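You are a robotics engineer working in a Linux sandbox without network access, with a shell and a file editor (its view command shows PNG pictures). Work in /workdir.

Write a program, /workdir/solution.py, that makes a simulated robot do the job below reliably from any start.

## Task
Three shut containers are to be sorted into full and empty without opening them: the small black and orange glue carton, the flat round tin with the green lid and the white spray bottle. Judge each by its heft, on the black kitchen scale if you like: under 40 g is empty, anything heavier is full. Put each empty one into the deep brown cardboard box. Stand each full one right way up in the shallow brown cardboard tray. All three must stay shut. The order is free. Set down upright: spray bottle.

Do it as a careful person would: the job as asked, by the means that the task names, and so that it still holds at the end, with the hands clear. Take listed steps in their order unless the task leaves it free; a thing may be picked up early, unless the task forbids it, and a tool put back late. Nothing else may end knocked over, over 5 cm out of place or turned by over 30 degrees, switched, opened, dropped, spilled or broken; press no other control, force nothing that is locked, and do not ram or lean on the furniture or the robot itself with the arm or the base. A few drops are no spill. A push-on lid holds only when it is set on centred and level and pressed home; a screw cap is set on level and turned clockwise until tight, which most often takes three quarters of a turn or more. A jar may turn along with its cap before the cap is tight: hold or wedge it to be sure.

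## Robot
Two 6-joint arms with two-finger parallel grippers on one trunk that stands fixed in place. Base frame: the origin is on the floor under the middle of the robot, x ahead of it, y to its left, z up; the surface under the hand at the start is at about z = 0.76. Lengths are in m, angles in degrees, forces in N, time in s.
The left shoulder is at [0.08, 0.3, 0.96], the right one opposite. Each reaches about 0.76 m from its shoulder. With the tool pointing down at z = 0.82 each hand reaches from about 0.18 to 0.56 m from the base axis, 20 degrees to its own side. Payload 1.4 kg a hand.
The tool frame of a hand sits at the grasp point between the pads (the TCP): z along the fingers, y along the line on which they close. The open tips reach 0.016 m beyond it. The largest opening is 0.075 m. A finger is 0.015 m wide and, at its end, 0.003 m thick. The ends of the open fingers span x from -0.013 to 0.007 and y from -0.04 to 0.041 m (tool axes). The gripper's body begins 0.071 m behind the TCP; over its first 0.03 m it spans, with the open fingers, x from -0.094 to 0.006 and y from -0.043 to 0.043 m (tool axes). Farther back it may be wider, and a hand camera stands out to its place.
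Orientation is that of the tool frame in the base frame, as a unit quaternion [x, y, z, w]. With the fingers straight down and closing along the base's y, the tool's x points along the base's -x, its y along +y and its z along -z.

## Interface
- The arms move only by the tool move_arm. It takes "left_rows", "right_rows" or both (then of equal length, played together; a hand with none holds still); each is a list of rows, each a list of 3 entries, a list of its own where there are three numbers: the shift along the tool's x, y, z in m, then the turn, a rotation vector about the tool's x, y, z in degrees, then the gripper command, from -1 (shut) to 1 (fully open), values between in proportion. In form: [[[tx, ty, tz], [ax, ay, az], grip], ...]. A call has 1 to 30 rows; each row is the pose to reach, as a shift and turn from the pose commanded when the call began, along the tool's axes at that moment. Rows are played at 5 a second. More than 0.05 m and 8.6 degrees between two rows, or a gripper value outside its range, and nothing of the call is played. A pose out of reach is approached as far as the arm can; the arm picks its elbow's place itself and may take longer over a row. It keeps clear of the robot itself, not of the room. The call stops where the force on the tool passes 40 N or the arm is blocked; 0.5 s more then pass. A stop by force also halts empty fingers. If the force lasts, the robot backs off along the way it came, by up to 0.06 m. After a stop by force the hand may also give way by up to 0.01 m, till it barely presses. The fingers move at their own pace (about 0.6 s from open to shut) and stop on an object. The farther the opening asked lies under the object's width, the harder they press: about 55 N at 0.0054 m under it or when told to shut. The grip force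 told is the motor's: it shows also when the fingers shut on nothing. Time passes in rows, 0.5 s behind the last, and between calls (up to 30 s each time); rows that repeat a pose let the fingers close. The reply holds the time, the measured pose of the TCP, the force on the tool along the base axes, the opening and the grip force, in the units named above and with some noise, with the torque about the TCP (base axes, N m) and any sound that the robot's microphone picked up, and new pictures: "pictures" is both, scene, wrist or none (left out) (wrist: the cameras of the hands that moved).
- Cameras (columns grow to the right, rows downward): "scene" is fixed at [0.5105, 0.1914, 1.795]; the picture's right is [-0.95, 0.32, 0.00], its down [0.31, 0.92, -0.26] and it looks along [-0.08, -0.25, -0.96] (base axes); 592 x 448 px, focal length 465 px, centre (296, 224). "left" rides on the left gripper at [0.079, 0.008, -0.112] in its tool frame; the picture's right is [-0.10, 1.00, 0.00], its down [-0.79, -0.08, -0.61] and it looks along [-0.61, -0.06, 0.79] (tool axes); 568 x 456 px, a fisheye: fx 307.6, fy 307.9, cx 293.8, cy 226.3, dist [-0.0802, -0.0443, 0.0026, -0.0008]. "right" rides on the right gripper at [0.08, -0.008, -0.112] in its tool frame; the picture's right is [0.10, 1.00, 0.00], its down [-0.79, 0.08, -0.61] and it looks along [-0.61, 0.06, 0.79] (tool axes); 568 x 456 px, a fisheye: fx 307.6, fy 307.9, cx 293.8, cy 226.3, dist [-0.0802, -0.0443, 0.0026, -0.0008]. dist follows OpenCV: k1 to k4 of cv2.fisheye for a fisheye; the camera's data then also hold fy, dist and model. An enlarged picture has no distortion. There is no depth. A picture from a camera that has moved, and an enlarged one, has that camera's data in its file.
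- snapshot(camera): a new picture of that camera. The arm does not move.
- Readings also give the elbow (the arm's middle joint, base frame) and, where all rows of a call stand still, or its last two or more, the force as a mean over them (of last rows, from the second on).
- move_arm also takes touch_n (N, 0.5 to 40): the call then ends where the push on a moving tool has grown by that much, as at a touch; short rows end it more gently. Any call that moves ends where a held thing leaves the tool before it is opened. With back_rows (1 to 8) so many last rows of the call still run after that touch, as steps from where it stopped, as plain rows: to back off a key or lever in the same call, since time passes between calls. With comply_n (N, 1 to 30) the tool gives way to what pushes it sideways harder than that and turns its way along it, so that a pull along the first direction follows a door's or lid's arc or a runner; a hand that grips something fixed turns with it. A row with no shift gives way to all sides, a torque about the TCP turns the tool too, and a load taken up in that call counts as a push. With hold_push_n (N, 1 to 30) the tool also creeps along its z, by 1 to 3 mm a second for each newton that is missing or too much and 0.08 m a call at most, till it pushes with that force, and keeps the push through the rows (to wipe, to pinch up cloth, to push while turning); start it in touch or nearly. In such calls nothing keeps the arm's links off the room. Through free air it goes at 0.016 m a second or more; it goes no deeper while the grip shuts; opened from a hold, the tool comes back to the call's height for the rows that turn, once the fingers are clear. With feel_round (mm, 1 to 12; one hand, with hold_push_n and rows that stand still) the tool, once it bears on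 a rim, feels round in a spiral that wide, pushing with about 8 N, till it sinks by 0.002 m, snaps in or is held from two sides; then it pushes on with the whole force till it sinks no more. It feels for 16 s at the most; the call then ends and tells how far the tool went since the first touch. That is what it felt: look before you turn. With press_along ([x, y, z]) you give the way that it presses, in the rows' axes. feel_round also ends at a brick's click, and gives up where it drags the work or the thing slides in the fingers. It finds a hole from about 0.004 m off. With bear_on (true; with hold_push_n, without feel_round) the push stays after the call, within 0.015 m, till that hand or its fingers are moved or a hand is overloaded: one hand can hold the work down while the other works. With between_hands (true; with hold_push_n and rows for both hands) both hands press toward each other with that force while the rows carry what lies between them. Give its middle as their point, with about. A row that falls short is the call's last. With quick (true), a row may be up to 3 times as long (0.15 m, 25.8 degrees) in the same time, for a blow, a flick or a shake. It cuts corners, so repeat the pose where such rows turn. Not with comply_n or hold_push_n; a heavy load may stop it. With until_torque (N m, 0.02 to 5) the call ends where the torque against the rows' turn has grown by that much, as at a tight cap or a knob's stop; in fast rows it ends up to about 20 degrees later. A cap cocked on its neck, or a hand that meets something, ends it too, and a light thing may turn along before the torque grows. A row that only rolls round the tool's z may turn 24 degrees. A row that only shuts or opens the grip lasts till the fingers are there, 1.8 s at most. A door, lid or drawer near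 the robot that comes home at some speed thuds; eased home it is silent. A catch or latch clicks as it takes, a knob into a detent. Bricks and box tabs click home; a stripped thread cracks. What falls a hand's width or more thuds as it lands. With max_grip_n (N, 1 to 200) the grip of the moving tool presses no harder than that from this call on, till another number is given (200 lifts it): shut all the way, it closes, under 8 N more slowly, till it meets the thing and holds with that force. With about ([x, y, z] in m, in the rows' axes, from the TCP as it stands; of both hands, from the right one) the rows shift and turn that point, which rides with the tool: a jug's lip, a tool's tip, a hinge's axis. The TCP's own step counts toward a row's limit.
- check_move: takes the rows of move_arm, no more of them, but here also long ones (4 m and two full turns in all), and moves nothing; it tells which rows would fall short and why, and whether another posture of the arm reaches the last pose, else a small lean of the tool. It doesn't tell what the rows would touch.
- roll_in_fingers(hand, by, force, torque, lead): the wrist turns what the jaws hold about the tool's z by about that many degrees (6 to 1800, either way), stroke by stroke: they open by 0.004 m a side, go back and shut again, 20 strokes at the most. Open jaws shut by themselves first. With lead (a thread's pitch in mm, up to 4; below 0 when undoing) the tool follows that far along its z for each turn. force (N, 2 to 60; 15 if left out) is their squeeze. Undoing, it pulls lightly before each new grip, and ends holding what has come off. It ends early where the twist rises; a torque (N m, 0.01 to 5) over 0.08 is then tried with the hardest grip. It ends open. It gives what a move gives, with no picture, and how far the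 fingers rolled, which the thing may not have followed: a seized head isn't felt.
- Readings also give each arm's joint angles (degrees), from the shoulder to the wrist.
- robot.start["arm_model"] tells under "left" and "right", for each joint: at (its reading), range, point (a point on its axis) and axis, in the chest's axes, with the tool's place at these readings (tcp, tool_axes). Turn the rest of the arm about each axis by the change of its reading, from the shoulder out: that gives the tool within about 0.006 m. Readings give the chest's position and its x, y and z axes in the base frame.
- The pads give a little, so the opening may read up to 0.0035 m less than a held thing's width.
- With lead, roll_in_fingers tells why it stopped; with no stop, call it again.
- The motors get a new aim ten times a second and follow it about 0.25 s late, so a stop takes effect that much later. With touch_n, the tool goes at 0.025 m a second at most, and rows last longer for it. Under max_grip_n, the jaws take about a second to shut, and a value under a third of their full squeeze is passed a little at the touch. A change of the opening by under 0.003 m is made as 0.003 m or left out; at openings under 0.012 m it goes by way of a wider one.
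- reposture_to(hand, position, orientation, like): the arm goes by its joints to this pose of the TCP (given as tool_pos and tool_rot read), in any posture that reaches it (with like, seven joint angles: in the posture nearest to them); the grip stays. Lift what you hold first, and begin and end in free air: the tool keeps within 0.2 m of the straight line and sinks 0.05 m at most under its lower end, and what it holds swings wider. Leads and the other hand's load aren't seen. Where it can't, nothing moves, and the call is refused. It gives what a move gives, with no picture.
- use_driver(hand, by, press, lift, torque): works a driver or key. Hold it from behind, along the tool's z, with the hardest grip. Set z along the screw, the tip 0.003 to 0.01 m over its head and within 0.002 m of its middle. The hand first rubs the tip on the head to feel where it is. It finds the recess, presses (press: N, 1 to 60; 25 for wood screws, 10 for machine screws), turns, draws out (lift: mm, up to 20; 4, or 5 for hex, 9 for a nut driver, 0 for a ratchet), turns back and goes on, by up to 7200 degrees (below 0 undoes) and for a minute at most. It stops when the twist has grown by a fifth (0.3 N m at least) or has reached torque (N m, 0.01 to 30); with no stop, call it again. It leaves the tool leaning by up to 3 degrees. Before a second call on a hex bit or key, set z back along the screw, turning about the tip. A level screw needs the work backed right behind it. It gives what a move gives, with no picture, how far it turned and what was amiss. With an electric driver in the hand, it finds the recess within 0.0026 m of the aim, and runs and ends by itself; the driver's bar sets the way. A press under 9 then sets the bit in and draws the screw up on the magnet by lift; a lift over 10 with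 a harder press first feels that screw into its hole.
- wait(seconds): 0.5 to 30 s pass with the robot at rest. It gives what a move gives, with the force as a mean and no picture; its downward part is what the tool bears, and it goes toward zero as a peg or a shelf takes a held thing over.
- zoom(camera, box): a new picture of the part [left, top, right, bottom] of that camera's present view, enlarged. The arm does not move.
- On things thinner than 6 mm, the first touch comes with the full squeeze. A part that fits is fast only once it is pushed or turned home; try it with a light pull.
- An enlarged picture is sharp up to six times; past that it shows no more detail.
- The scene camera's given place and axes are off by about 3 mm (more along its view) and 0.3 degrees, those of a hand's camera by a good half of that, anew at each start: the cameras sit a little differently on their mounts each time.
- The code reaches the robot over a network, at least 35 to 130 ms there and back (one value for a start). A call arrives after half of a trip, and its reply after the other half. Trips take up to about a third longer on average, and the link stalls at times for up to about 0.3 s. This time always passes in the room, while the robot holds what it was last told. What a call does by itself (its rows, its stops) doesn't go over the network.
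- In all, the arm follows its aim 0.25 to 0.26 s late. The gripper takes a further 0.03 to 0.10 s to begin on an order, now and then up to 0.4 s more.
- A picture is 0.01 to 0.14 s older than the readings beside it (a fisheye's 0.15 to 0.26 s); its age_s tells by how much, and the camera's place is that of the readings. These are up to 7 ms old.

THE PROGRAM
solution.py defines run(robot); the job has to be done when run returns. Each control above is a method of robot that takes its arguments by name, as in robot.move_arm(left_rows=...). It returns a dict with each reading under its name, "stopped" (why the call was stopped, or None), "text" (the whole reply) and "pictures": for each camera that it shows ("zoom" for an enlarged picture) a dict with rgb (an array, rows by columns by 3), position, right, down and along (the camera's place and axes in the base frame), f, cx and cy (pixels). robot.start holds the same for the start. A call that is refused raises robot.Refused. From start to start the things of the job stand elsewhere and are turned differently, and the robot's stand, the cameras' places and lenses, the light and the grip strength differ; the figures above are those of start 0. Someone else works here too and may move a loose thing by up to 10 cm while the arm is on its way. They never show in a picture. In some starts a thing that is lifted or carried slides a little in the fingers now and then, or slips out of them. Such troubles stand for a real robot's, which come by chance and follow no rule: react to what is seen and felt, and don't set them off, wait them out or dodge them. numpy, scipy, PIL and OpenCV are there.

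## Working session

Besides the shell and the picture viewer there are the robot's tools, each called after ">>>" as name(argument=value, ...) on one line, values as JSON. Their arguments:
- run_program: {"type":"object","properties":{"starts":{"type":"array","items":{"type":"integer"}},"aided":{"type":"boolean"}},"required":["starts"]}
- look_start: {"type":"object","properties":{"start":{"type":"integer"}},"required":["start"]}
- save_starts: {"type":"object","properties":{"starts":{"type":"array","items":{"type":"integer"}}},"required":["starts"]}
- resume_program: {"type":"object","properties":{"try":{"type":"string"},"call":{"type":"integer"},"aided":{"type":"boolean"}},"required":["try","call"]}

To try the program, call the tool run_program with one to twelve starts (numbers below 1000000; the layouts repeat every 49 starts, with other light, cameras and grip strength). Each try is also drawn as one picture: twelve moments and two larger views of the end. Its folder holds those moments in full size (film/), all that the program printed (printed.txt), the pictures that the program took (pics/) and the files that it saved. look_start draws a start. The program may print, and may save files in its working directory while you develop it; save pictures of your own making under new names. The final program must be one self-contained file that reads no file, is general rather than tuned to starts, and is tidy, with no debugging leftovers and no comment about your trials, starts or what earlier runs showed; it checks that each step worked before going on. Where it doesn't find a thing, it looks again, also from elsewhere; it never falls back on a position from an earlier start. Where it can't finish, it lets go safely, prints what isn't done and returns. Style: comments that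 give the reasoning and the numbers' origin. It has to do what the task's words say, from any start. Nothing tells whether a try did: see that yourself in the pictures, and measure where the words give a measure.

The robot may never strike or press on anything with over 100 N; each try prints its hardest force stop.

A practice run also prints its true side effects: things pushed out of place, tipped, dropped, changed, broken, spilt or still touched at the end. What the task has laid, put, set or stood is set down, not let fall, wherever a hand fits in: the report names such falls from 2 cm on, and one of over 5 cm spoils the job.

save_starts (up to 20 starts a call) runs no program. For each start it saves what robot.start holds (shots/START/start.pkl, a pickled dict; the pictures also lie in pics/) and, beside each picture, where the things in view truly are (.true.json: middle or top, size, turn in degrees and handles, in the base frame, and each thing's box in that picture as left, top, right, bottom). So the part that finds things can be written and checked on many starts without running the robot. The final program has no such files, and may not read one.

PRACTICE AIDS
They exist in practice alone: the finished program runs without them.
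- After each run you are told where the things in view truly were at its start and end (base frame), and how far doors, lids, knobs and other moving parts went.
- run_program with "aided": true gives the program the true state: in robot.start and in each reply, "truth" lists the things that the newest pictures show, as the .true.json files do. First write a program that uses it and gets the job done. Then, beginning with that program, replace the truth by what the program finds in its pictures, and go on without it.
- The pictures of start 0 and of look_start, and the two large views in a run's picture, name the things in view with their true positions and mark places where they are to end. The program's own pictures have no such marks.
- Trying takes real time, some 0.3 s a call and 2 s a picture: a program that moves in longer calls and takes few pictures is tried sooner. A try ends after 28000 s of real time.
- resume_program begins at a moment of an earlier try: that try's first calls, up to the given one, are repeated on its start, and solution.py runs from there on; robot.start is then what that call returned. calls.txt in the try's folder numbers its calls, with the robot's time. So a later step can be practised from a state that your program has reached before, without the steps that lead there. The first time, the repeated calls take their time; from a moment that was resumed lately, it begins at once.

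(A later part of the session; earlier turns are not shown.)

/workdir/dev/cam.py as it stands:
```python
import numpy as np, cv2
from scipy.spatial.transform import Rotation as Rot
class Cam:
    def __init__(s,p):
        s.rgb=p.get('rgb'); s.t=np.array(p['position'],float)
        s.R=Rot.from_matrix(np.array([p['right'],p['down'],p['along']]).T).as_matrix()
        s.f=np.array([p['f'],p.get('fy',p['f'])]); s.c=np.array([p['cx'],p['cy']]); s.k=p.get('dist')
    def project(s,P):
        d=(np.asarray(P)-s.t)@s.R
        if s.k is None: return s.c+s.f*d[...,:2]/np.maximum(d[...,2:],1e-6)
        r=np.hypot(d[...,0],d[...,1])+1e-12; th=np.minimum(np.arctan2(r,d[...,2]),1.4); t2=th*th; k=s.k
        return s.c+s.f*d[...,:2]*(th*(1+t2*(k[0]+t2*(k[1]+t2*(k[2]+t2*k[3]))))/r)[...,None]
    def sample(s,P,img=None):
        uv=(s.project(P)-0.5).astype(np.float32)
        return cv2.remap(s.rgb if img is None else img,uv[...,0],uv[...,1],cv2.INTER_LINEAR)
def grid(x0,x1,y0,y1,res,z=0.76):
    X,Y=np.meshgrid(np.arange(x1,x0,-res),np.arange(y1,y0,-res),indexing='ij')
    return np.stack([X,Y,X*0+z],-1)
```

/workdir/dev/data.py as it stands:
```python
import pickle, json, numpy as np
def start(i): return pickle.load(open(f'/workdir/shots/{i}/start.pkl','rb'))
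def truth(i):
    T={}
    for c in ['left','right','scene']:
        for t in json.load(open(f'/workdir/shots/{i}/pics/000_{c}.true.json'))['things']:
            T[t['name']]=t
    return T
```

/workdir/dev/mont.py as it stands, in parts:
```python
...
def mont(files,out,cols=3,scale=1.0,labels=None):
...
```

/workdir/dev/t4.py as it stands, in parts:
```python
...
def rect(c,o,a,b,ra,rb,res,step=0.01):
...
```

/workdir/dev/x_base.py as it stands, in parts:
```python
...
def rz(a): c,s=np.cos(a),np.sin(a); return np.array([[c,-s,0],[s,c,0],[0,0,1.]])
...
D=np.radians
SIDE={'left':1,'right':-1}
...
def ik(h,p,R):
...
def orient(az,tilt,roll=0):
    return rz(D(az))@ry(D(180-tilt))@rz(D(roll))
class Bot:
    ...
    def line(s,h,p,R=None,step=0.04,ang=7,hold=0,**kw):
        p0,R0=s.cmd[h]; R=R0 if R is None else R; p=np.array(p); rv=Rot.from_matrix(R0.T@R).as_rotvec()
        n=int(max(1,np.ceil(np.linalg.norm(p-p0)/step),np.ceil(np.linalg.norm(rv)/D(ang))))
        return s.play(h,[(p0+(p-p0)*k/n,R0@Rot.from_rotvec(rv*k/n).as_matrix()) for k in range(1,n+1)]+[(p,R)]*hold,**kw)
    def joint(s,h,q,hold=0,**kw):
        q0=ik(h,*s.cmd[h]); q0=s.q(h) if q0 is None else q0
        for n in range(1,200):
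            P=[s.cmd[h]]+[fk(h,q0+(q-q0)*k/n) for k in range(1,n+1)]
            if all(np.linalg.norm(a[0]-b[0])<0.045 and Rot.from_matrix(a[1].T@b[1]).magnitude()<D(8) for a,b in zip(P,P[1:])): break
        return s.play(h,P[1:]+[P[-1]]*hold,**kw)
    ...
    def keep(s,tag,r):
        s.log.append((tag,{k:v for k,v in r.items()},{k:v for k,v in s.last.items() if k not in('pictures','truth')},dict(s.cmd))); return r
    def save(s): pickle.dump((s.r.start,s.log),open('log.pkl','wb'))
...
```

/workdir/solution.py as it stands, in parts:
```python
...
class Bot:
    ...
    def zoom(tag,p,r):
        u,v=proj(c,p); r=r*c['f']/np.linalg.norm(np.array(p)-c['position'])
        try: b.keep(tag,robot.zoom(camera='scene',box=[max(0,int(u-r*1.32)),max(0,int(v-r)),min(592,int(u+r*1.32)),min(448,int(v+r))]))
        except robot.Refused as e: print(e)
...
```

View /workdir/dev/m.png

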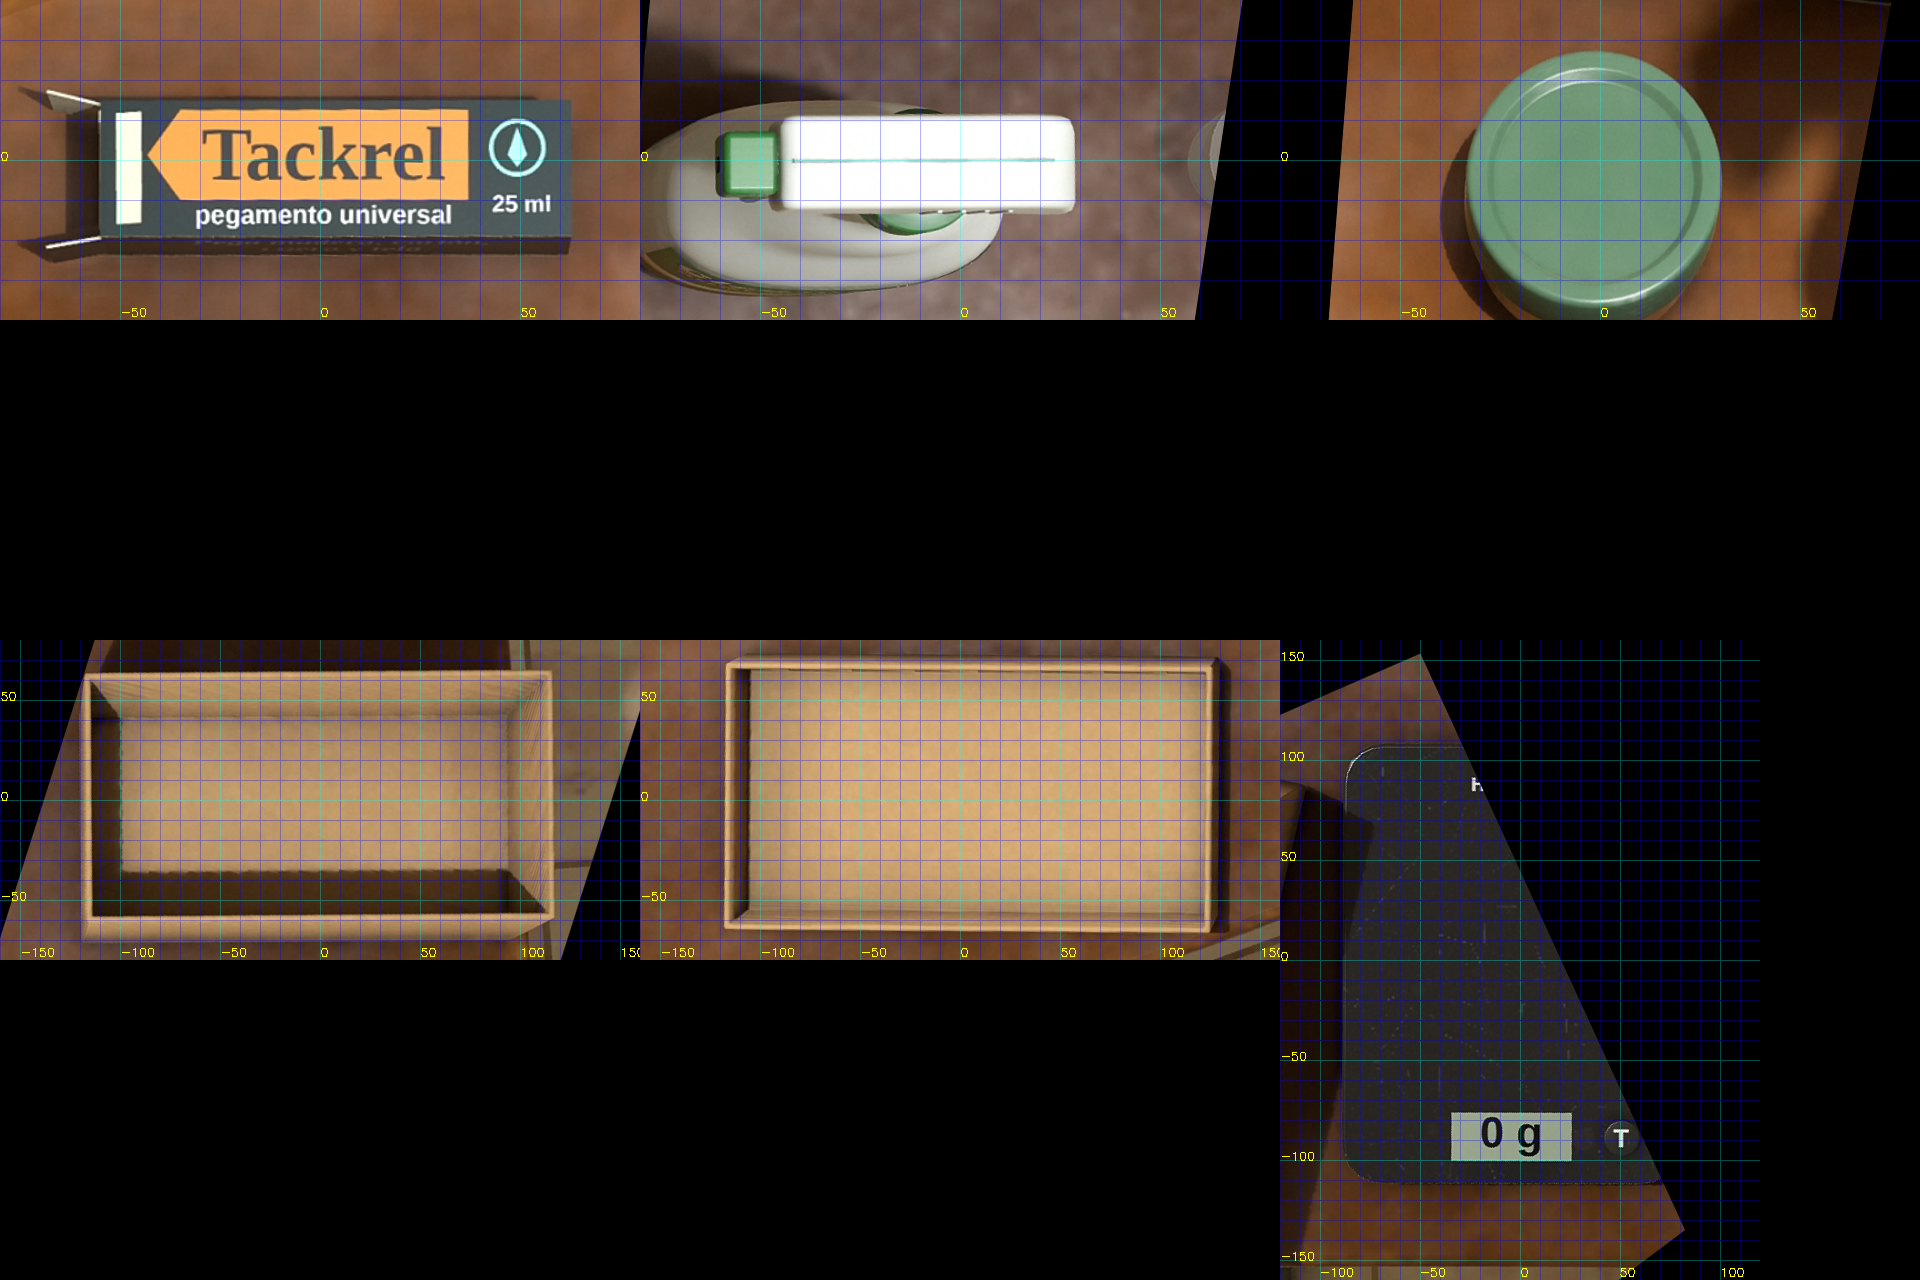

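```bash
cd /workdir; cat > dev/x3.py <<'E'
def run(robot):
    b=Bot(robot)
    T={t['name']:t for t in robot.start['truth']}
    for h,s in SIDE.items():
        p,R=b.cmd[h]
        if p[2]<0.95: b.line(h,p+[-0.03,0,0.07])
        b.joint(h,D([-55,-20,60,70,90,0]),hold=2)
    h='left'; B=np.array(T['spray bottle']['centre'])
    for az,d,z,tilt in [(-5,0.2,1.04,62),(-5,0.17,1.05,75),(-68,0.2,1.04,62)]:
        p=B-rz(D(az))@[d,0,0]; p[2]=z; R=orient(az,tilt,0); q=ik(h,p,R)
        if q is None: print('noik'); continue
        b.keep('w',b.joint(h,q,hold=3,pictures='wrist'))
        b.keep('z',robot.zoom(camera=h,box=[190,0,400,260]))
        b.line(h,p-rz(D(az))@[0.05,0,0])
    b.save()
E
cat dev/x_base.py dev/x3.py > solution.py
```

```text
(no output)
```

>>> run_program(starts=[37], aided=true)

```text
start 37: the program ran to its end; ended at 17 s after 10 calls; force stops 0; side effects: none; picture: runs/009_start37/film.png
truly, at the start (base frame, m): glue box middle [0.523, -0.009, 0.773], turned 83.0 degrees; packing box middle [0.495, -0.267, 0.802], turned 11.0 degrees; needle tin middle [0.6, -0.05, 0.768], turned 90.0 degrees; carton lid top [0.442, 0.297, 0.764], turned -106.0 degrees; spray bottle middle [0.674, 0.094, 0.895], turned -85.0 degrees; box lid middle [0.442, 0.297, 0.772], turned -106.0 degrees; kitchen scale middle [0.53, -0.47, 0.769], turned -90.0 degrees; kitchen scale tare button middle [0.444, -0.525, 0.779], slid to -0.0 (shut 0.0, open 0.002); glue box flap middle [0.517, -0.059, 0.777], turned to 90.0 degrees (shut 90.0, open 0.0); mixing cup middle [0.7, 0.3, 0.781], turned 90.0 degrees; spray bottle trigger middle [0.671, 0.131, 0.985], turned to -0.0 degrees (shut 0.0, open 20.0); tin lid middle [0.6, -0.05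, 0.774], turned 90.0 degrees; slotted base middle [0.72, -0.31, 0.763], turned 94.0 degrees; glue cap middle [0.77, 0.356, 0.771], turned -144.0 degrees; napkin holder middle [0.765, 0.175, 0.797], turned 88.0 degrees; engraved panel middle [0.758, -0.473, 0.761], turned 96.0 degrees
truly, at the end (base frame, m): glue box middle [0.523, -0.009, 0.773], turned 83.0 degrees; packing box middle [0.495, -0.267, 0.802], turned 11.0 degrees; needle tin middle [0.6, -0.05, 0.768], turned 90.0 degrees; carton lid top [0.442, 0.297, 0.764], turned -106.0 degrees; spray bottle middle [0.674, 0.094, 0.895], turned -85.0 degrees; spray bottle trigger middle [0.671, 0.131, 0.985], turned to -0.0 degrees (shut 0.0, open 20.0); glue box flap middle [0.517, -0.059, 0.777], turned to 90.0 degrees (shut 90.0, open 0.0); box lid middle [0.442, 0.297, 0.772], turned -106.0 degrees; tin lid middle [0.6, -0.05, 0.774], turned 90.0 degrees; napkin holder middle [0.765, 0.175, 0.797], turned 88.0 degrees; mixing cup middle [0.7, 0.3, 0.781], turned 90.0 degrees; napkin holder middle [0.778, 0.05, 0.797], turned 86.0 degrees; napkin holder middle [0.765, -0.075, 0.797], turned 93.0 degrees
truly, parts that move: kitchen scale tare button slides from 0 (shut) to 2 (open) mm: -0 at the start, -0 to -0 on the way, -0 at the end; glue box flap turns from 90 (shut) to 0 (open) degrees: 90 at the start, 90 to 90 on the way, 90 at the end; spray bottle trigger turns from 0 (shut) to 20 (open) degrees: -0 at the start, -0 to -0 on the way, -0 at the end
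noik
```

```bash
cd /workdir; cat > dev/t5.py <<'E'
import sys; sys.path.insert(0,'dev')
from t4 import *
ims=[]
st,log=pickle.load(open(f'runs/009_start37/log.pkl','rb')); t=truth(37)['spray bottle']; R=rz(D(t['yaw']))
for g,r,last,_ in log:
    if g=='z':
        c=Cam(r['pictures']['zoom']); print(c.f,c.t)
        ims.append(rect(c,np.array([*t['centre'][:2],0.76]),R[:,0],R[:,2],(-.1,.1),(-.04,.31),0.0004))
st,log=pickle.load(open(f'runs/008_start39/log.pkl','rb')); t=truth(39)['spray bottle']; R=rz(D(t['yaw']))
c=Cam([r for g,r,_,_ in log if g=='spray bottle'][0]['pictures']['zoom'])
ims.append(rect(c,np.array([*t['centre'][:2],0.76]),R[:,0],R[:,2],(-.1,.1),(-.04,.31),0.0004))
mont(ims,'dev/m.png',4,1)
ims=[]
st,log=pickle.load(open(f'runs/008_start12/log.pkl','rb'))
for g,r,last,_ in log:
    if g=='hand':
        c=Cam(r['pictures']['zoom']); p=np.array(last['right_tool_pos']); R=Rot.from_quat(last['right_tool_rot']).as_matrix()
        k=len(ims)
        ims.append(rect(c,p+(R[:,0]*-0.044 if k==0 else 0),R[:,2],R[:,1] if k==0 else R[:,0],(-.3,.04),(-.13,.12),0.0005))
mont(ims,'dev/m2.png',3,1)
E
python3 dev/t5.py
```

```text
[457.5 457.5] [0.3401 0.1321 1.0274]
[457.5 457.5] [0.3727 0.1284 1.0016]
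```

View /workdir/dev/m.png

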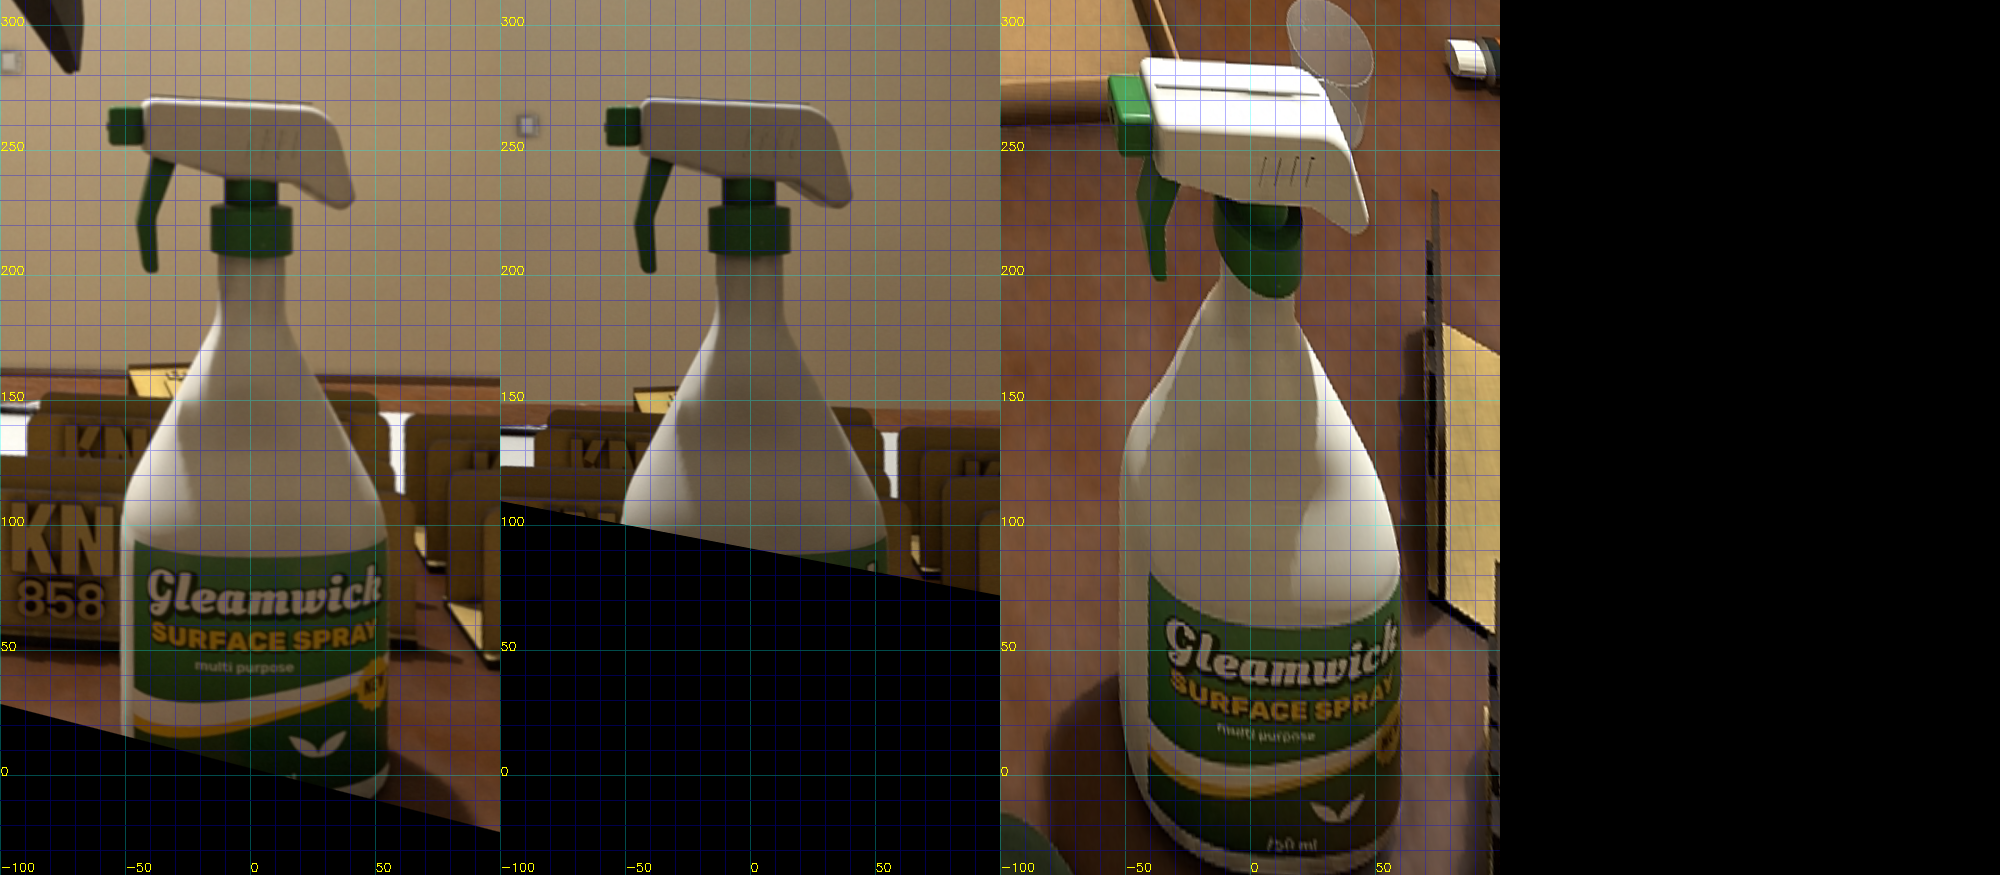

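View /workdir/dev/m2.png

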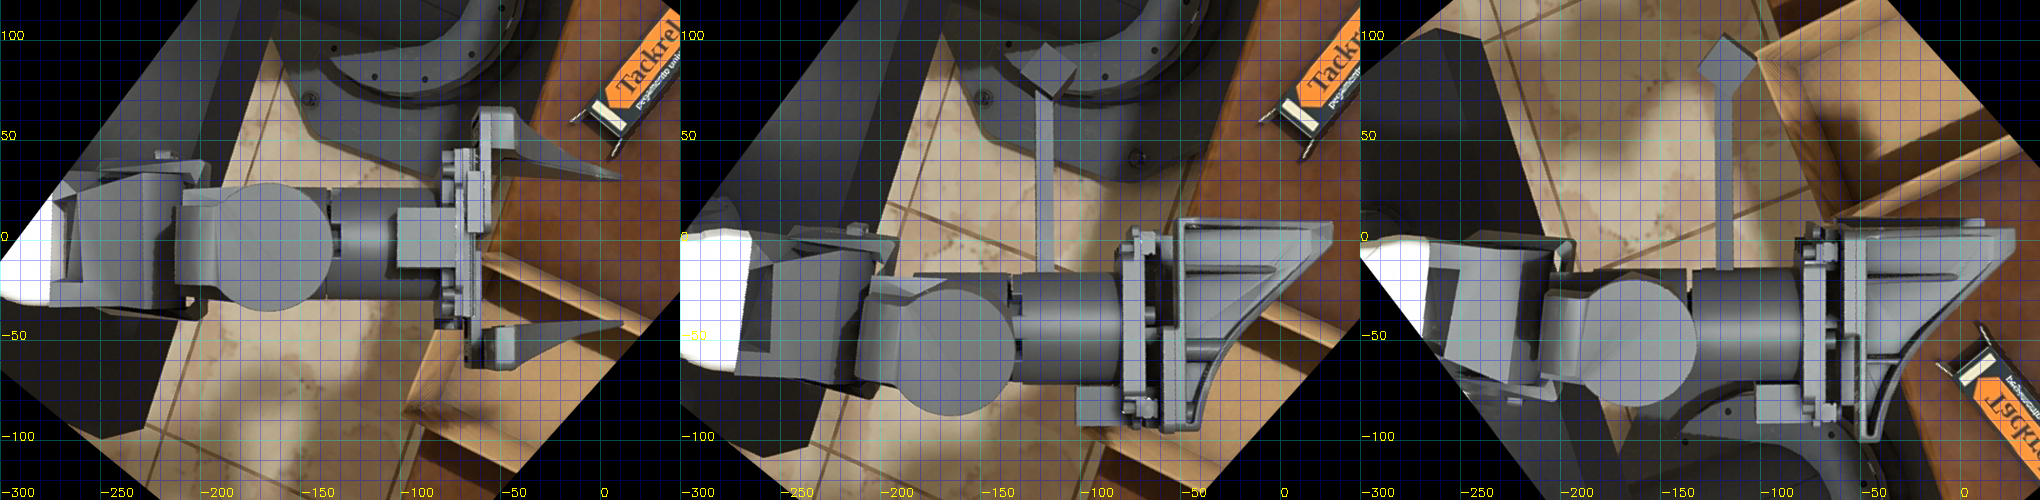

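```bash
cd /workdir; cat > dev/edge.py <<'E'
import numpy as np, cv2
from scipy.spatial.transform import Rotation as Rot
from cam import Cam
from x_base import rz,D
def feat(rgb,s=0.7):
    L=np.log(cv2.GaussianBlur(rgb.astype(np.float32),(0,0),s)+8)
    return np.dstack([L.mean(-1),2*(L[...,0]-L[...,1]),1.5*(L[...,1]-L[...,2])])
def poly(pts,step=0.008,close=True):
    pts=np.array(pts,float); P=[];T=[]
    for a,b in zip(pts,np.roll(pts,-1,0) if close else pts[1:]):
        l=np.linalg.norm(b-a); n=max(1,int(l/step))
        P.append(a+(b-a)*((np.arange(n)+.5)/n)[:,None]); T.append(np.tile((b-a)/l,(n,1)))
    return np.vstack(P),np.vstack(T)
def rect(a,b,z,x=0,y=0,**k): return poly([[x-a,y-b,z],[x+a,y-b,z],[x+a,y+b,z],[x-a,y+b,z]],**k)
def circ(r,z,n=32):
    a=np.arange(n)*2*np.pi/n; return np.stack([r*np.cos(a),r*np.sin(a),a*0+z],1),np.stack([-np.sin(a),np.cos(a),a*0],1)
def cat(*l): return np.vstack([x[0] for x in l]),np.vstack([x[1] for x in l])
def walls(a,b,h): return [((-a,-b,0),(a,-b+.003,h)),((-a,b-.003,0),(a,b,h)),((-a,-b,0),(-a+.003,b,h)),((a-.003,-b,0),(a,b,h))]
MODELS={'packing box':(cat(rect(.116,.061,.085),rect(.1145,.0595,.004),rect(.1175,.0625,0)),walls(.1175,.0625,.084)+[((-.117,-.062,0),(.117,.062,.003))]),
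 'box lid':(cat(rect(.1205,.0655,.025),rect(.119,.064,.004),rect(.122,.067,0)),walls(.122,.067,.024)+[((-.12,-.066,0),(.12,.066,.003))]),
 'glue box':(cat(rect(.059,.017,.026,.007),rect(.059,.017,0,.007)),[((-.052,-.017,0),(.066,.017,.026))]),
 'tin lid':(circ(.032,.017),[((-.025,-.025,0),(.025,.025,.016))]),
 'kitchen scale':(cat(poly([[-.065,-.11,.016],[.065,-.11,.016]],close=False),poly([[-.065,.11,.016],[.065,.11,.016]],close=False),poly([[-.085,-.09,.016],[-.085,.09,.016]],close=False),poly([[.085,-.09,.016],[.085,.09,.016]],close=False),rect(.03,.012,.018,0,-.086,step=.005)),[((-.08,-.1,0),(.08,.1,.014))]),
 'slotted base':(rect(.05,.025,.004),[]),
 'spray bottle':(None,[((-.05,-.028,0),(.055,.028,.15)),((-.055,-.015,0),(.045,.015,.27))])}
def world(T):
    P=[];Tn=[];S=[]
    for n,(e,sol) in MODELS.items():
        if n not in T: continue
        R=rz(D(T[n]['yaw'])); o=np.array([*T[n]['centre'][:2],0.76])
        if e is not None: P.append(e[0]@R.T+o); Tn.append(e[1]@R.T)
        S+=[(R,o,np.array(a),np.array(b)) for a,b in sol]
    x=T['tin lid']['centre'][0]-0.6+0.363
    e=poly([[x,-0.7,0.757],[x,0.7,0.757]],close=False); P.append(e[0]); Tn.append(e[1])
    return np.vstack(P),np.vstack(Tn),S
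def hidden(P,eye,S):
    h=np.zeros(len(P),bool); d=eye-P; d=d/np.linalg.norm(d,axis=1)[:,None]; L=np.linalg.norm(eye-P,axis=1)
    for R,o,a,b in S:
        p=(P-o)@R; v=d@R+1e-12; t0=(a-p)/v; t1=(b-p)/v
        lo=np.minimum(t0,t1).max(1); hi=np.maximum(t0,t1).min(1)
        h|=(hi>np.maximum(lo,0)+0.002)&(lo<L)
    return h
def handmask(cam,p,R,gap):
    m=np.zeros(cam.rgb.shape[:2],np.uint8); g=gap/2
    parts=[[[x,s*y,z] for x,y,z in [(.009,g-.002,.019),(-.015,g-.002,.019),(.009,g+.005,.019),(-.015,g+.005,.019),(.011,g-.002,-.06),(.011,g+.032,-.05),(-.097,g-.002,-.045),(-.097,g+.03,-.045)]] for s in(1,-1)]
    parts.append([[x,y,z] for x in(.008,-.1) for y in(-.06,.06) for z in(-.052,-.11)])
    for V in parts:
        V=np.array(V); V=(V[:,None,None]+(V[None,:,None]-V[:,None,None])*np.linspace(0,1,5)[:,None]).reshape(-1,3)
        cv2.fillConvexPoly(m,cv2.convexHull(cam.project(V@R.T+p).astype(np.int32)),1)
    yy,xx=np.mgrid[:m.shape[0],:m.shape[1]]
    return (m==0)&(np.hypot(xx-cam.c[0],yy-cam.c[1])<280)
def samp(img,uv):
    sh=uv.shape[:-1]; u=(uv.reshape(-1,sh[-1],2)-0.5).astype(np.float32)
    return cv2.remap(img,u[...,0],u[...,1],cv2.INTER_LINEAR).reshape(sh+img.shape[2:])
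def warp(P,x,tcp):
    return (P-tcp-x[3:])@Rot.from_rotvec(x[:3]).as_matrix()+tcp
def register(cam,tcp,Rt,gap,W,x0=np.zeros(6),span=7):
    P,Tn,S=W; F=feat(cam.rgb); ok=handmask(cam,tcp,Rt,gap).astype(np.float32)
    v=~hidden(P,cam.t,S); P,Tn=P[v],Tn[v]
    v=samp(ok,cam.project(warp(P,x0,tcp))[None])[0]>0.5; v&=np.linalg.norm(P-cam.t,axis=1)<0.55; P,Tn=P[v],Tn[v]
    if len(P)<20: return x0,0,0,P
    def un(x):
        u=cam.project(warp(P,x,tcp)); t=cam.project(warp(P+Tn*1e-3,x,tcp))-u; t/=np.linalg.norm(t,axis=1)[:,None]+1e-9
        return u,np.stack([-t[:,1],t[:,0]],1),t
    gx=cv2.Sobel(F,-1,1,0)/8; gy=cv2.Sobel(F,-1,0,1)/8
    u,n,t=un(x0); ang=np.round(np.arctan2(n[:,1],n[:,0])/np.pi*8).astype(int)%8
    E=[]
    for k in range(8):
        c,s=np.cos(k*np.pi/8),np.sin(k*np.pi/8)
        e=np.linalg.norm(gx*c+gy*s,axis=-1)-np.linalg.norm(-gx*s+gy*c,axis=-1); e=np.clip(e/0.08,0,1)*ok
        e=cv2.dilate(e,np.ones((3,3))); E.append(cv2.GaussianBlur(e,(0,0),2)-cv2.GaussianBlur(e,(0,0),10))
    E=np.array(E); g=np.arange(-span,span+.1,1.0); G=D(np.stack(np.meshgrid(g,g,g),-1).reshape(-1,3))+x0[:3]
    Q=np.einsum('nj,gjk->gnk',P-tcp-x0[3:],Rot.from_rotvec(G).as_matrix())+tcp; U=cam.project(Q).astype(int)
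    sc=E[ang[None],np.clip(U[...,1],0,455),np.clip(U[...,0],0,567)].mean(1)
    x=np.r_[G[sc.argmax()],x0[3:]]; sig=np.r_[[D(4)]*3,[0.005]*3]
    for L in [10,8,6,4,3,3,2,2]:
        u,n,t=un(x); o=np.arange(-L-1,L+1.01,0.5)
        pr=sum(samp(F,u[:,None]+n[:,None]*o[:,None]+t[:,None]*k) for k in(-2,0,2))/3
        e=np.linalg.norm(pr[:,4:]-pr[:,:-4],axis=-1)/2; o=o[2:-2]
        k=(e*np.exp(-(o/L)**2)).argmax(1); r=o[k]; w=np.clip(e[np.arange(len(e)),k]/0.05,0,1)*(samp(ok,u[None])[0]>.5)
        J=np.stack([((cam.project(warp(P,x+d,tcp))-u)*n).sum(1)/1e-4 for d in np.eye(6)*1e-4],1)
        dx=np.zeros(6)
        for it in range(4):
            ww=w/(1+((r-J@dx)/(L/3+.3))**2)/4; H=J.T@(J*ww[:,None])+np.diag(sig**-2)
            dx=np.linalg.solve(H,J.T@(ww*r)-x/sig**2)
        x=x+dx
    return x,(w*(abs(r)<1.6)).mean(),np.sqrt(np.diag(np.linalg.inv(H))),P
E
cat > dev/t6.py <<'E'
import sys; sys.path.insert(0,'dev')
from data import *; from edge import *; from mont import mont
np.set_printoptions(precision=1,suppress=True,linewidth=200,floatmode='fixed')
ims=[];out=[]
for i in [4,21,32]:
    st,log=pickle.load(open(f'runs/007_start{i}/log.pkl','rb')); W=world(truth(i))
    for h,r,last,_ in log:
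        if h not in('left','right'): continue
        c=Cam(r['pictures'][h]); p=np.array(r[h+'_tool_pos']); R=Rot.from_quat(r[h+'_tool_rot']).as_matrix()
        x,q,sd,P=register(c,p,R,r[h+'_finger_gap'],W)
        if q==0: continue
        print(i,h,np.array(r[h+'_joint angles'])[[0,1,3,4,5,6]].round().astype(int),'rot',np.degrees(x[:3]),'tool',np.degrees(x[:3])@R,'mm',x[3:]*1000,'q%.2f'%q,len(P),'sd %.1f %.1f'%(np.degrees(sd[:3]).max(),sd[3:].max()*1000))
        im=c.rgb[:,:,::-1].copy()
        for u in c.project(warp(P,x,p)): cv2.circle(im,(int(u[0]),int(u[1])),1,(0,255,0),-1)
        ims.append(im)
mont(ims[::5][:12],'dev/m.png',4,0.8)
E
python3 dev/t6.py
```

```text
4 left [-8 25 80 74 90 -8] rot [ 1.8 -1.2  0.2] tool [-1.8 -1.2 -0.1] mm [-5.7 -4.5  8.1] q1.00 302 sd 0.5 1.8
4 left [ -3  23  85  73  90 -48] rot [0.5 2.6 0.2] tool [ 1.4  2.2 -0.2] mm [5.5 0.3 9.1] q0.91 140 sd 0.8 2.9
4 left [-12  24  83  74  90  32] rot [ 1.3 -1.7  0.2] tool [ 0.2 -2.1 -0.2] mm [-3.8 -6.1  2.8] q1.00 234 sd 0.5 2.0
4 left [-8 26 80 75 90 -7] rot [ 1.8 -1.1  0.2] tool [-1.8 -1.1 -0.2] mm [-5.9 -3.4  8.8] q1.00 301 sd 0.5 1.8
4 left [-8 14 97 45 87 -7] rot [ 1.1 -2.3 -0.5] tool [-0.8 -2.4  0.9] mm [-4.3 -1.1  0.1] q0.96 227 sd 0.4 1.5
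4 left [-7 19 97 19 85 -5] rot [ 0.9 -1.9 -0.9] tool [-0.0 -1.9  1.2] mm [ 0.3 -0.3 -0.8] q0.96 73 sd 1.2 4.0
4 left [-22  28  84  38  88  -2] rot [1.2 0.0 0.6] tool [-1.3 -0.4  0.1] mm [ 0.1 -3.2  0.9] q0.97 67 sd 1.2 4.1
4 left [-23  40  76  48  89  -3] rot [ 2.3 -0.7  1.2] tool [-2.2 -1.4 -0.6] mm [-3.4 -4.5  2.6] q0.95 110 sd 0.9 2.2
4 left [-23  40  58  68  89  -3] rot [1.0 0.3 0.4] tool [-1.1 -0.0 -0.1] mm [-1.3 -1.3  4.5] q0.99 136 sd 0.9 3.0
4 left [ 7 19 90 52 89 -3] rot [ 1.0 -1.2 -1.0] tool [-0.8 -1.0  1.3] mm [-2.2 -0.6  3.3] q0.99 380 sd 0.3 0.8
4 left [37 24 83 74 90  1] rot [ 0.0 -2.2 -1.1] tool [-1.3 -1.8  1.1] mm [-3.4 -2.5 -4.1] q0.99 244 sd 0.3 1.8
4 left [32 24 87 58 90 -3] rot [ 0.8 -2.5 -0.5] tool [-1.9 -1.6  0.8] mm [-2.1 -4.3 -4.7] q0.98 296 sd 0.3 1.2
4 left [-7 26 80 74 90 -7] rot [ 1.7 -1.1  0.1] tool [-1.7 -1.1 -0.1] mm [-5.1 -4.5  7.9] q1.00 306 sd 0.5 1.7
4 right [-8 25 79 74 90 -7] rot [ 2.1  3.2 -1.8] tool [-2.0  3.2  1.8] mm [1.4 2.5 3.2] q0.97 301 sd 0.4 1.2
4 right [-12  25  82  74  90  32] rot [ 1.6  3.1 -2.2] tool [1.0 3.4 2.2] mm [3.0 6.9 6.6] q0.94 307 sd 0.3 1.0
4 right [ -3  23  84  74  90 -48] rot [ 1.2  3.4 -1.9] tool [-3.2  1.6  1.8] mm [-2.7  1.6  3.7] q0.96 194 sd 0.4 1.5
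4 right [-7 26 79 75 90 -8] rot [ 1.9  2.4 -1.6] tool [-1.9  2.4  1.6] mm [-0.5  4.3  1.9] q0.98 293 sd 0.4 1.4
4 right [-8 14 96 45 87 -7] rot [ 2.5  2.1 -0.9] tool [-1.9  2.1  1.9] mm [-3.1  4.1 -3.4] q0.95 309 sd 0.2 0.7
4 right [-7 19 97 19 85 -5] rot [ 2.6  3.6 -0.4] tool [-1.5  3.6  2.1] mm [ 3.2  1.1 -5.7] q1.00 175 sd 0.3 1.7
4 right [ -8   9 122 -21  82  -3] rot [1.9 3.1 1.4] tool [-2.0  3.1  1.3] mm [ 0.4  0.3 -7.9] q1.00 77 sd 0.7 4.3
4 right [-22  27  84  38  88  -2] rot [ 2.7  1.7 -1.0] tool [-1.2  2.5  1.9] mm [ 1.9  8.4 -5.2] q1.00 155 sd 0.4 2.1
4 right [-23  40  76  48  89  -3] rot [ 2.7  2.2 -2.1] tool [-1.1  3.0  2.5] mm [ 1.0  9.4 -0.7] q0.89 200 sd 0.2 0.6
4 right [-23  40  58  68  89  -3] rot [ 2.3  2.2 -1.9] tool [-0.9  2.8  2.2] mm [ 1.7 10.9 -0.3] q0.94 264 sd 0.3 0.8
4 right [ 7 19 90 52 89 -2] rot [ 1.5  3.4 -1.5] tool [-1.4  3.1  2.1] mm [-3.0  1.8 -0.8] q0.98 417 sd 0.2 0.5
4 right [36 24 83 74 90  1] rot [-1.7  2.9 -1.7] tool [-0.2  3.4  1.7] mm [ 3.2 -2.5 -5.8] q0.92 223 sd 0.3 1.6
4 right [32 24 87 59 90 -2] rot [-0.5  3.0 -1.9] tool [-1.0  2.7  2.1] mm [-0.5 -1.9 -3.5] q0.93 275 sd 0.2 1.0
4 right [-7 25 80 74 90 -7] rot [ 1.9  3.0 -1.9] tool [-1.9  3.0  1.9] mm [1.4 3.1 2.8] q0.97 297 sd 0.4 1.2
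21 left [-7 25 79 75 90 -7] rot [ 3.3  5.8 -0.8] tool [-3.3  5.7  0.9] mm [ 5.2 -5.3  8.7] q0.93 325 sd 0.6 2.3
21 left [ -3  23  84  74  90 -47] rot [-4.2  7.4 -0.5] tool [8.2 2.4 0.6] mm [10.4 -1.2  3.3] q0.88 199 sd 0.7 2.5
21 left [-12  24  82  74  90  32] rot [ 1.2  3.7 -0.4] tool [-3.5  1.8  0.4] mm [-1.2 -1.8  2.4] q0.92 187 sd 0.9 3.0
21 left [-8 25 80 74 90 -7] rot [ 3.3  5.9 -0.9] tool [-3.4  5.8  0.9] mm [ 5.3 -5.7  9.3] q0.93 327 sd 0.6 2.3
21 left [-8 14 97 45 87 -7] rot [ 2.5  2.3 -0.5] tool [-2.1  2.3  1.5] mm [-2.5 -5.4 -3.7] q1.00 112 sd 0.8 3.7
21 left [-23  40  77  48  89  -3] rot [-0.6  3.9 -0.6] tool [-0.6  3.9  0.7] mm [-3.2 -2.8 -0.5] q0.97 32 sd 1.7 4.3
21 left [-23  39  58  68  89  -3] rot [-0.5  3.1 -0.8] tool [-0.3  3.1  0.9] mm [-3.6 -2.5 -0.8] q1.00 44 sd 1.5 4.7
21 left [ 7 19 90 52 89 -2] rot [ 3.4  2.8 -1.2] tool [-2.4  3.3  2.0] mm [ 1.2  1.7 -2.3] q0.95 246 sd 0.4 1.6
21 left [36 24 82 74 90  1] rot [ 5.8  2.2 -1.8] tool [-3.4  5.2  1.8] mm [ 7.6  8.3 10.0] q0.85 281 sd 0.6 2.0
21 left [32 24 87 58 90 -3] rot [ 3.7  2.3 -2.2] tool [-1.3  4.1  2.5] mm [ 4.2 12.3  2.6] q0.87 306 sd 0.4 1.1
21 left [-7 26 80 74 90 -7] rot [ 3.6  2.9 -0.6] tool [-3.6  2.9  0.6] mm [-3.5 -7.1 11.0] q0.86 327 sd 0.7 2.3
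21 right [-8 25 79 74 90 -8] rot [1.7 3.1 1.9] tool [-1.7  3.1 -1.9] mm [3.3 2.4 2.8] q0.84 446 sd 0.2 0.6
21 right [-12  25  81  74  90  32] rot [1.3 3.9 1.6] tool [ 1.8  3.7 -1.6] mm [3.9 8.8 5.8] q0.88 298 sd 0.3 1.0
21 right [ -3  23  85  73  90 -48] rot [2.7 3.5 2.6] tool [-4.3  0.6 -2.6] mm [ 4.7 -3.6  3.1] q0.85 275 sd 0.2 0.7
21 right [-7 26 80 75 90 -8] rot [1.6 3.6 2.2] tool [-1.7  3.6 -2.2] mm [4.8 4.1 3.6] q0.85 439 sd 0.2 0.7
21 right [-8 14 97 45 87 -8] rot [0.7 3.3 2.4] tool [-1.7  3.3 -2.0] mm [ 1.6  3.5 -2.7] q0.99 274 sd 0.2 0.6
21 right [-7 19 97 19 85 -5] rot [-0.5  3.6  1.9] tool [-1.0  3.6 -1.8] mm [ 2.2  0.7 -6.7] q1.00 80 sd 0.5 2.7
21 right [-22  27  84  38  88  -2] rot [1.8 3.0 2.6] tool [-1.9  3.4 -1.8] mm [ 2.2  5.0 -5.9] q0.99 112 sd 0.3 0.9
21 right [-23  40  77  48  89  -3] rot [3.0 2.5 2.5] tool [-2.6  3.3 -1.9] mm [ 0.6  4.6 -3.3] q0.95 155 sd 0.2 0.4
21 right [-23  40  58  68  89  -3] rot [2.5 2.8 2.4] tool [-2.0  3.5 -1.9] mm [ 1.7  4.9 -2.5] q0.95 185 sd 0.2 0.7
21 right [ 7 19 89 53 89 -2] rot [0.2 2.4 1.9] tool [-1.2  2.4 -1.6] mm [-3.0 -0.8 -2.6] q0.95 312 sd 0.2 0.6
21 right [36 24 83 73 90  1] rot [-1.4  3.5  2.0] tool [-0.9  3.7 -1.9] mm [ 3.7 -3.5  3.0] q0.88 302 sd 0.2 0.8
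21 right [32 24 87 58 90 -2] rot [-1.9  4.0  2.3] tool [-1.1  4.4 -2.2] mm [ 1.4 -2.6  2.4] q0.87 310 sd 0.2 0.6
21 right [-7 26 79 74 90 -7] rot [1.6 3.6 2.1] tool [-1.6  3.6 -2.1] mm [4.5 3.8 3.4] q0.84 441 sd 0.2 0.7
32 left [-7 25 80 74 90 -7] rot [1.3 1.4 1.7] tool [-1.3  1.4 -1.6] mm [-1.4 -0.5  3.2] q0.95 299 sd 0.3 1.4
32 left [ -3  23  84  73  90 -48] rot [2.9 3.1 0.6] tool [ 0.2  4.3 -0.7] mm [ 1.7 -4.0  8.0] q0.87 197 sd 0.7 2.2
32 left [-12  23  83  74  90  32] rot [0.9 1.5 1.3] tool [-1.7  0.4 -1.3] mm [-2.7 -1.3  2.9] q0.95 295 sd 0.4 1.6
32 left [-8 25 80 74 90 -7] rot [1.7 1.4 2.2] tool [-1.7  1.4 -2.2] mm [-3.8 -2.5  5.2] q0.94 290 sd 0.4 1.5
32 left [-8 14 97 45 87 -7] rot [0.5 1.5 1.3] tool [-1.0  1.5 -1.0] mm [-1.4 -1.8 -2.9] q0.98 279 sd 0.3 0.9
32 left [-7 19 97 19 85 -5] rot [-0.1  0.9  1.7] tool [-1.1  0.9 -1.3] mm [-2.2  0.7 -5.7] q0.98 90 sd 0.8 3.9
32 left [-22  27  84  38  88  -3] rot [0.1 0.4 1.6] tool [-1.0  0.4 -1.3] mm [-0.4 -6.2 -4.1] q0.99 100 sd 1.0 3.4
32 left [-23  40  77  48  89  -3] rot [0.7 1.9 2.6] tool [-2.0  1.6 -2.2] mm [-2.5 -5.8  2.3] q0.99 191 sd 0.5 1.1
32 left [-23  40  59  68  89  -3] rot [1.3 2.3 2.6] tool [-2.6  1.7 -2.0] mm [-1.3 -9.4  4.5] q1.00 200 sd 0.6 2.0
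32 left [ 7 18 90 52 89 -2] rot [1.1 1.4 1.2] tool [-1.2  1.5 -0.9] mm [-3.0  2.6 -1.8] q0.97 388 sd 0.2 0.7
32 left [36 24 82 74 90  1] rot [2.9 0.9 1.3] tool [-1.9  2.4 -1.3] mm [-4.0  3.3  3.9] q0.95 208 sd 0.5 2.5
32 left [32 24 87 58 90 -3] rot [2.1 0.7 1.8] tool [-1.6  1.8 -1.5] mm [ 1.9  3.3 -3.2] q0.95 279 sd 0.3 1.2
32 left [-7 25 80 74 90 -7] rot [1.3 1.4 1.5] tool [-1.3  1.4 -1.5] mm [-1.1 -1.5  3.0] q0.96 295 sd 0.3 1.3
32 right [-7 26 79 75 90 -7] rot [ 0.8  0.5 -2.2] tool [-0.7  0.5  2.2] mm [-0.3  1.5  1.7] q0.97 306 sd 0.3 1.0
32 right [-12  25  82  74  90  32] rot [ 1.5  1.9 -2.1] tool [0.2 2.4 2.0] mm [3.3 0.3 5.2] q0.97 328 sd 0.2 0.8
32 right [ -3  23  84  73  90 -48] rot [-0.7  2.0 -1.3] tool [-0.9  1.9  1.3] mm [0.7 3.4 4.0] q0.98 181 sd 0.4 1.5
32 right [-7 26 80 75 90 -8] rot [ 0.7  0.5 -1.9] tool [-0.7  0.5  1.9] mm [-0.1  2.5  1.8] q0.98 299 sd 0.3 1.0
32 right [-8 14 96 45 87 -8] rot [ 1.4  1.3 -1.5] tool [-0.7  1.3  1.9] mm [-0.4  2.2  0.5] q0.98 342 sd 0.2 0.6
32 right [-7 19 97 19 85 -5] rot [ 2.1  2.0 -1.0] tool [-0.7  2.0  2.2] mm [ 1.3 -1.8 -0.7] q0.99 149 sd 0.3 1.8
32 right [ -8  10 122 -21  83  -3] rot [2.1 1.9 0.4] tool [-1.1  1.9  1.8] mm [ 1.5 -0.4 -3.2] q1.00 56 sd 0.8 3.5
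32 right [-22  27  84  38  88  -2] rot [ 2.0  0.7 -1.3] tool [-0.8  1.3  2.0] mm [ 3.1  4.3 -2.2] q0.99 131 sd 0.3 2.1
32 right [-23  40  76  48  89  -3] rot [ 1.6  0.5 -1.7] tool [-0.8  1.0  1.9] mm [ 2.3  4.5 -1.6] q0.93 193 sd 0.2 0.7
32 right [-23  40  58  68  89  -3] rot [ 1.3  0.5 -1.9] tool [-0.6  0.9  2.1] mm [ 1.2  5.5 -1.9] q0.94 237 sd 0.2 0.9
32 right [ 7 18 90 52 89 -3] rot [ 0.7  1.5 -1.6] tool [-0.4  1.4  1.9] mm [-1.3  0.3  0.7] q0.99 406 sd 0.2 0.5
32 right [36 24 83 74 90  1] rot [-0.5  0.3 -2.9] tool [0.3 0.5 2.9] mm [ 3.8  0.0 -2.8] q0.91 219 sd 0.3 1.4
32 right [32 24 88 58 90 -3] rot [-0.7  1.3 -2.2] tool [0.2 1.4 2.2] mm [ 1.9  0.5 -0.1] q0.93 279 sd 0.2 0.8
32 right [-7 25 80 74 90 -7] rot [ 0.6  0.2 -2.1] tool [-0.6  0.3  2.1] mm [-0.3  2.2  1.4] q0.97 305 sd 0.4 1.1
```

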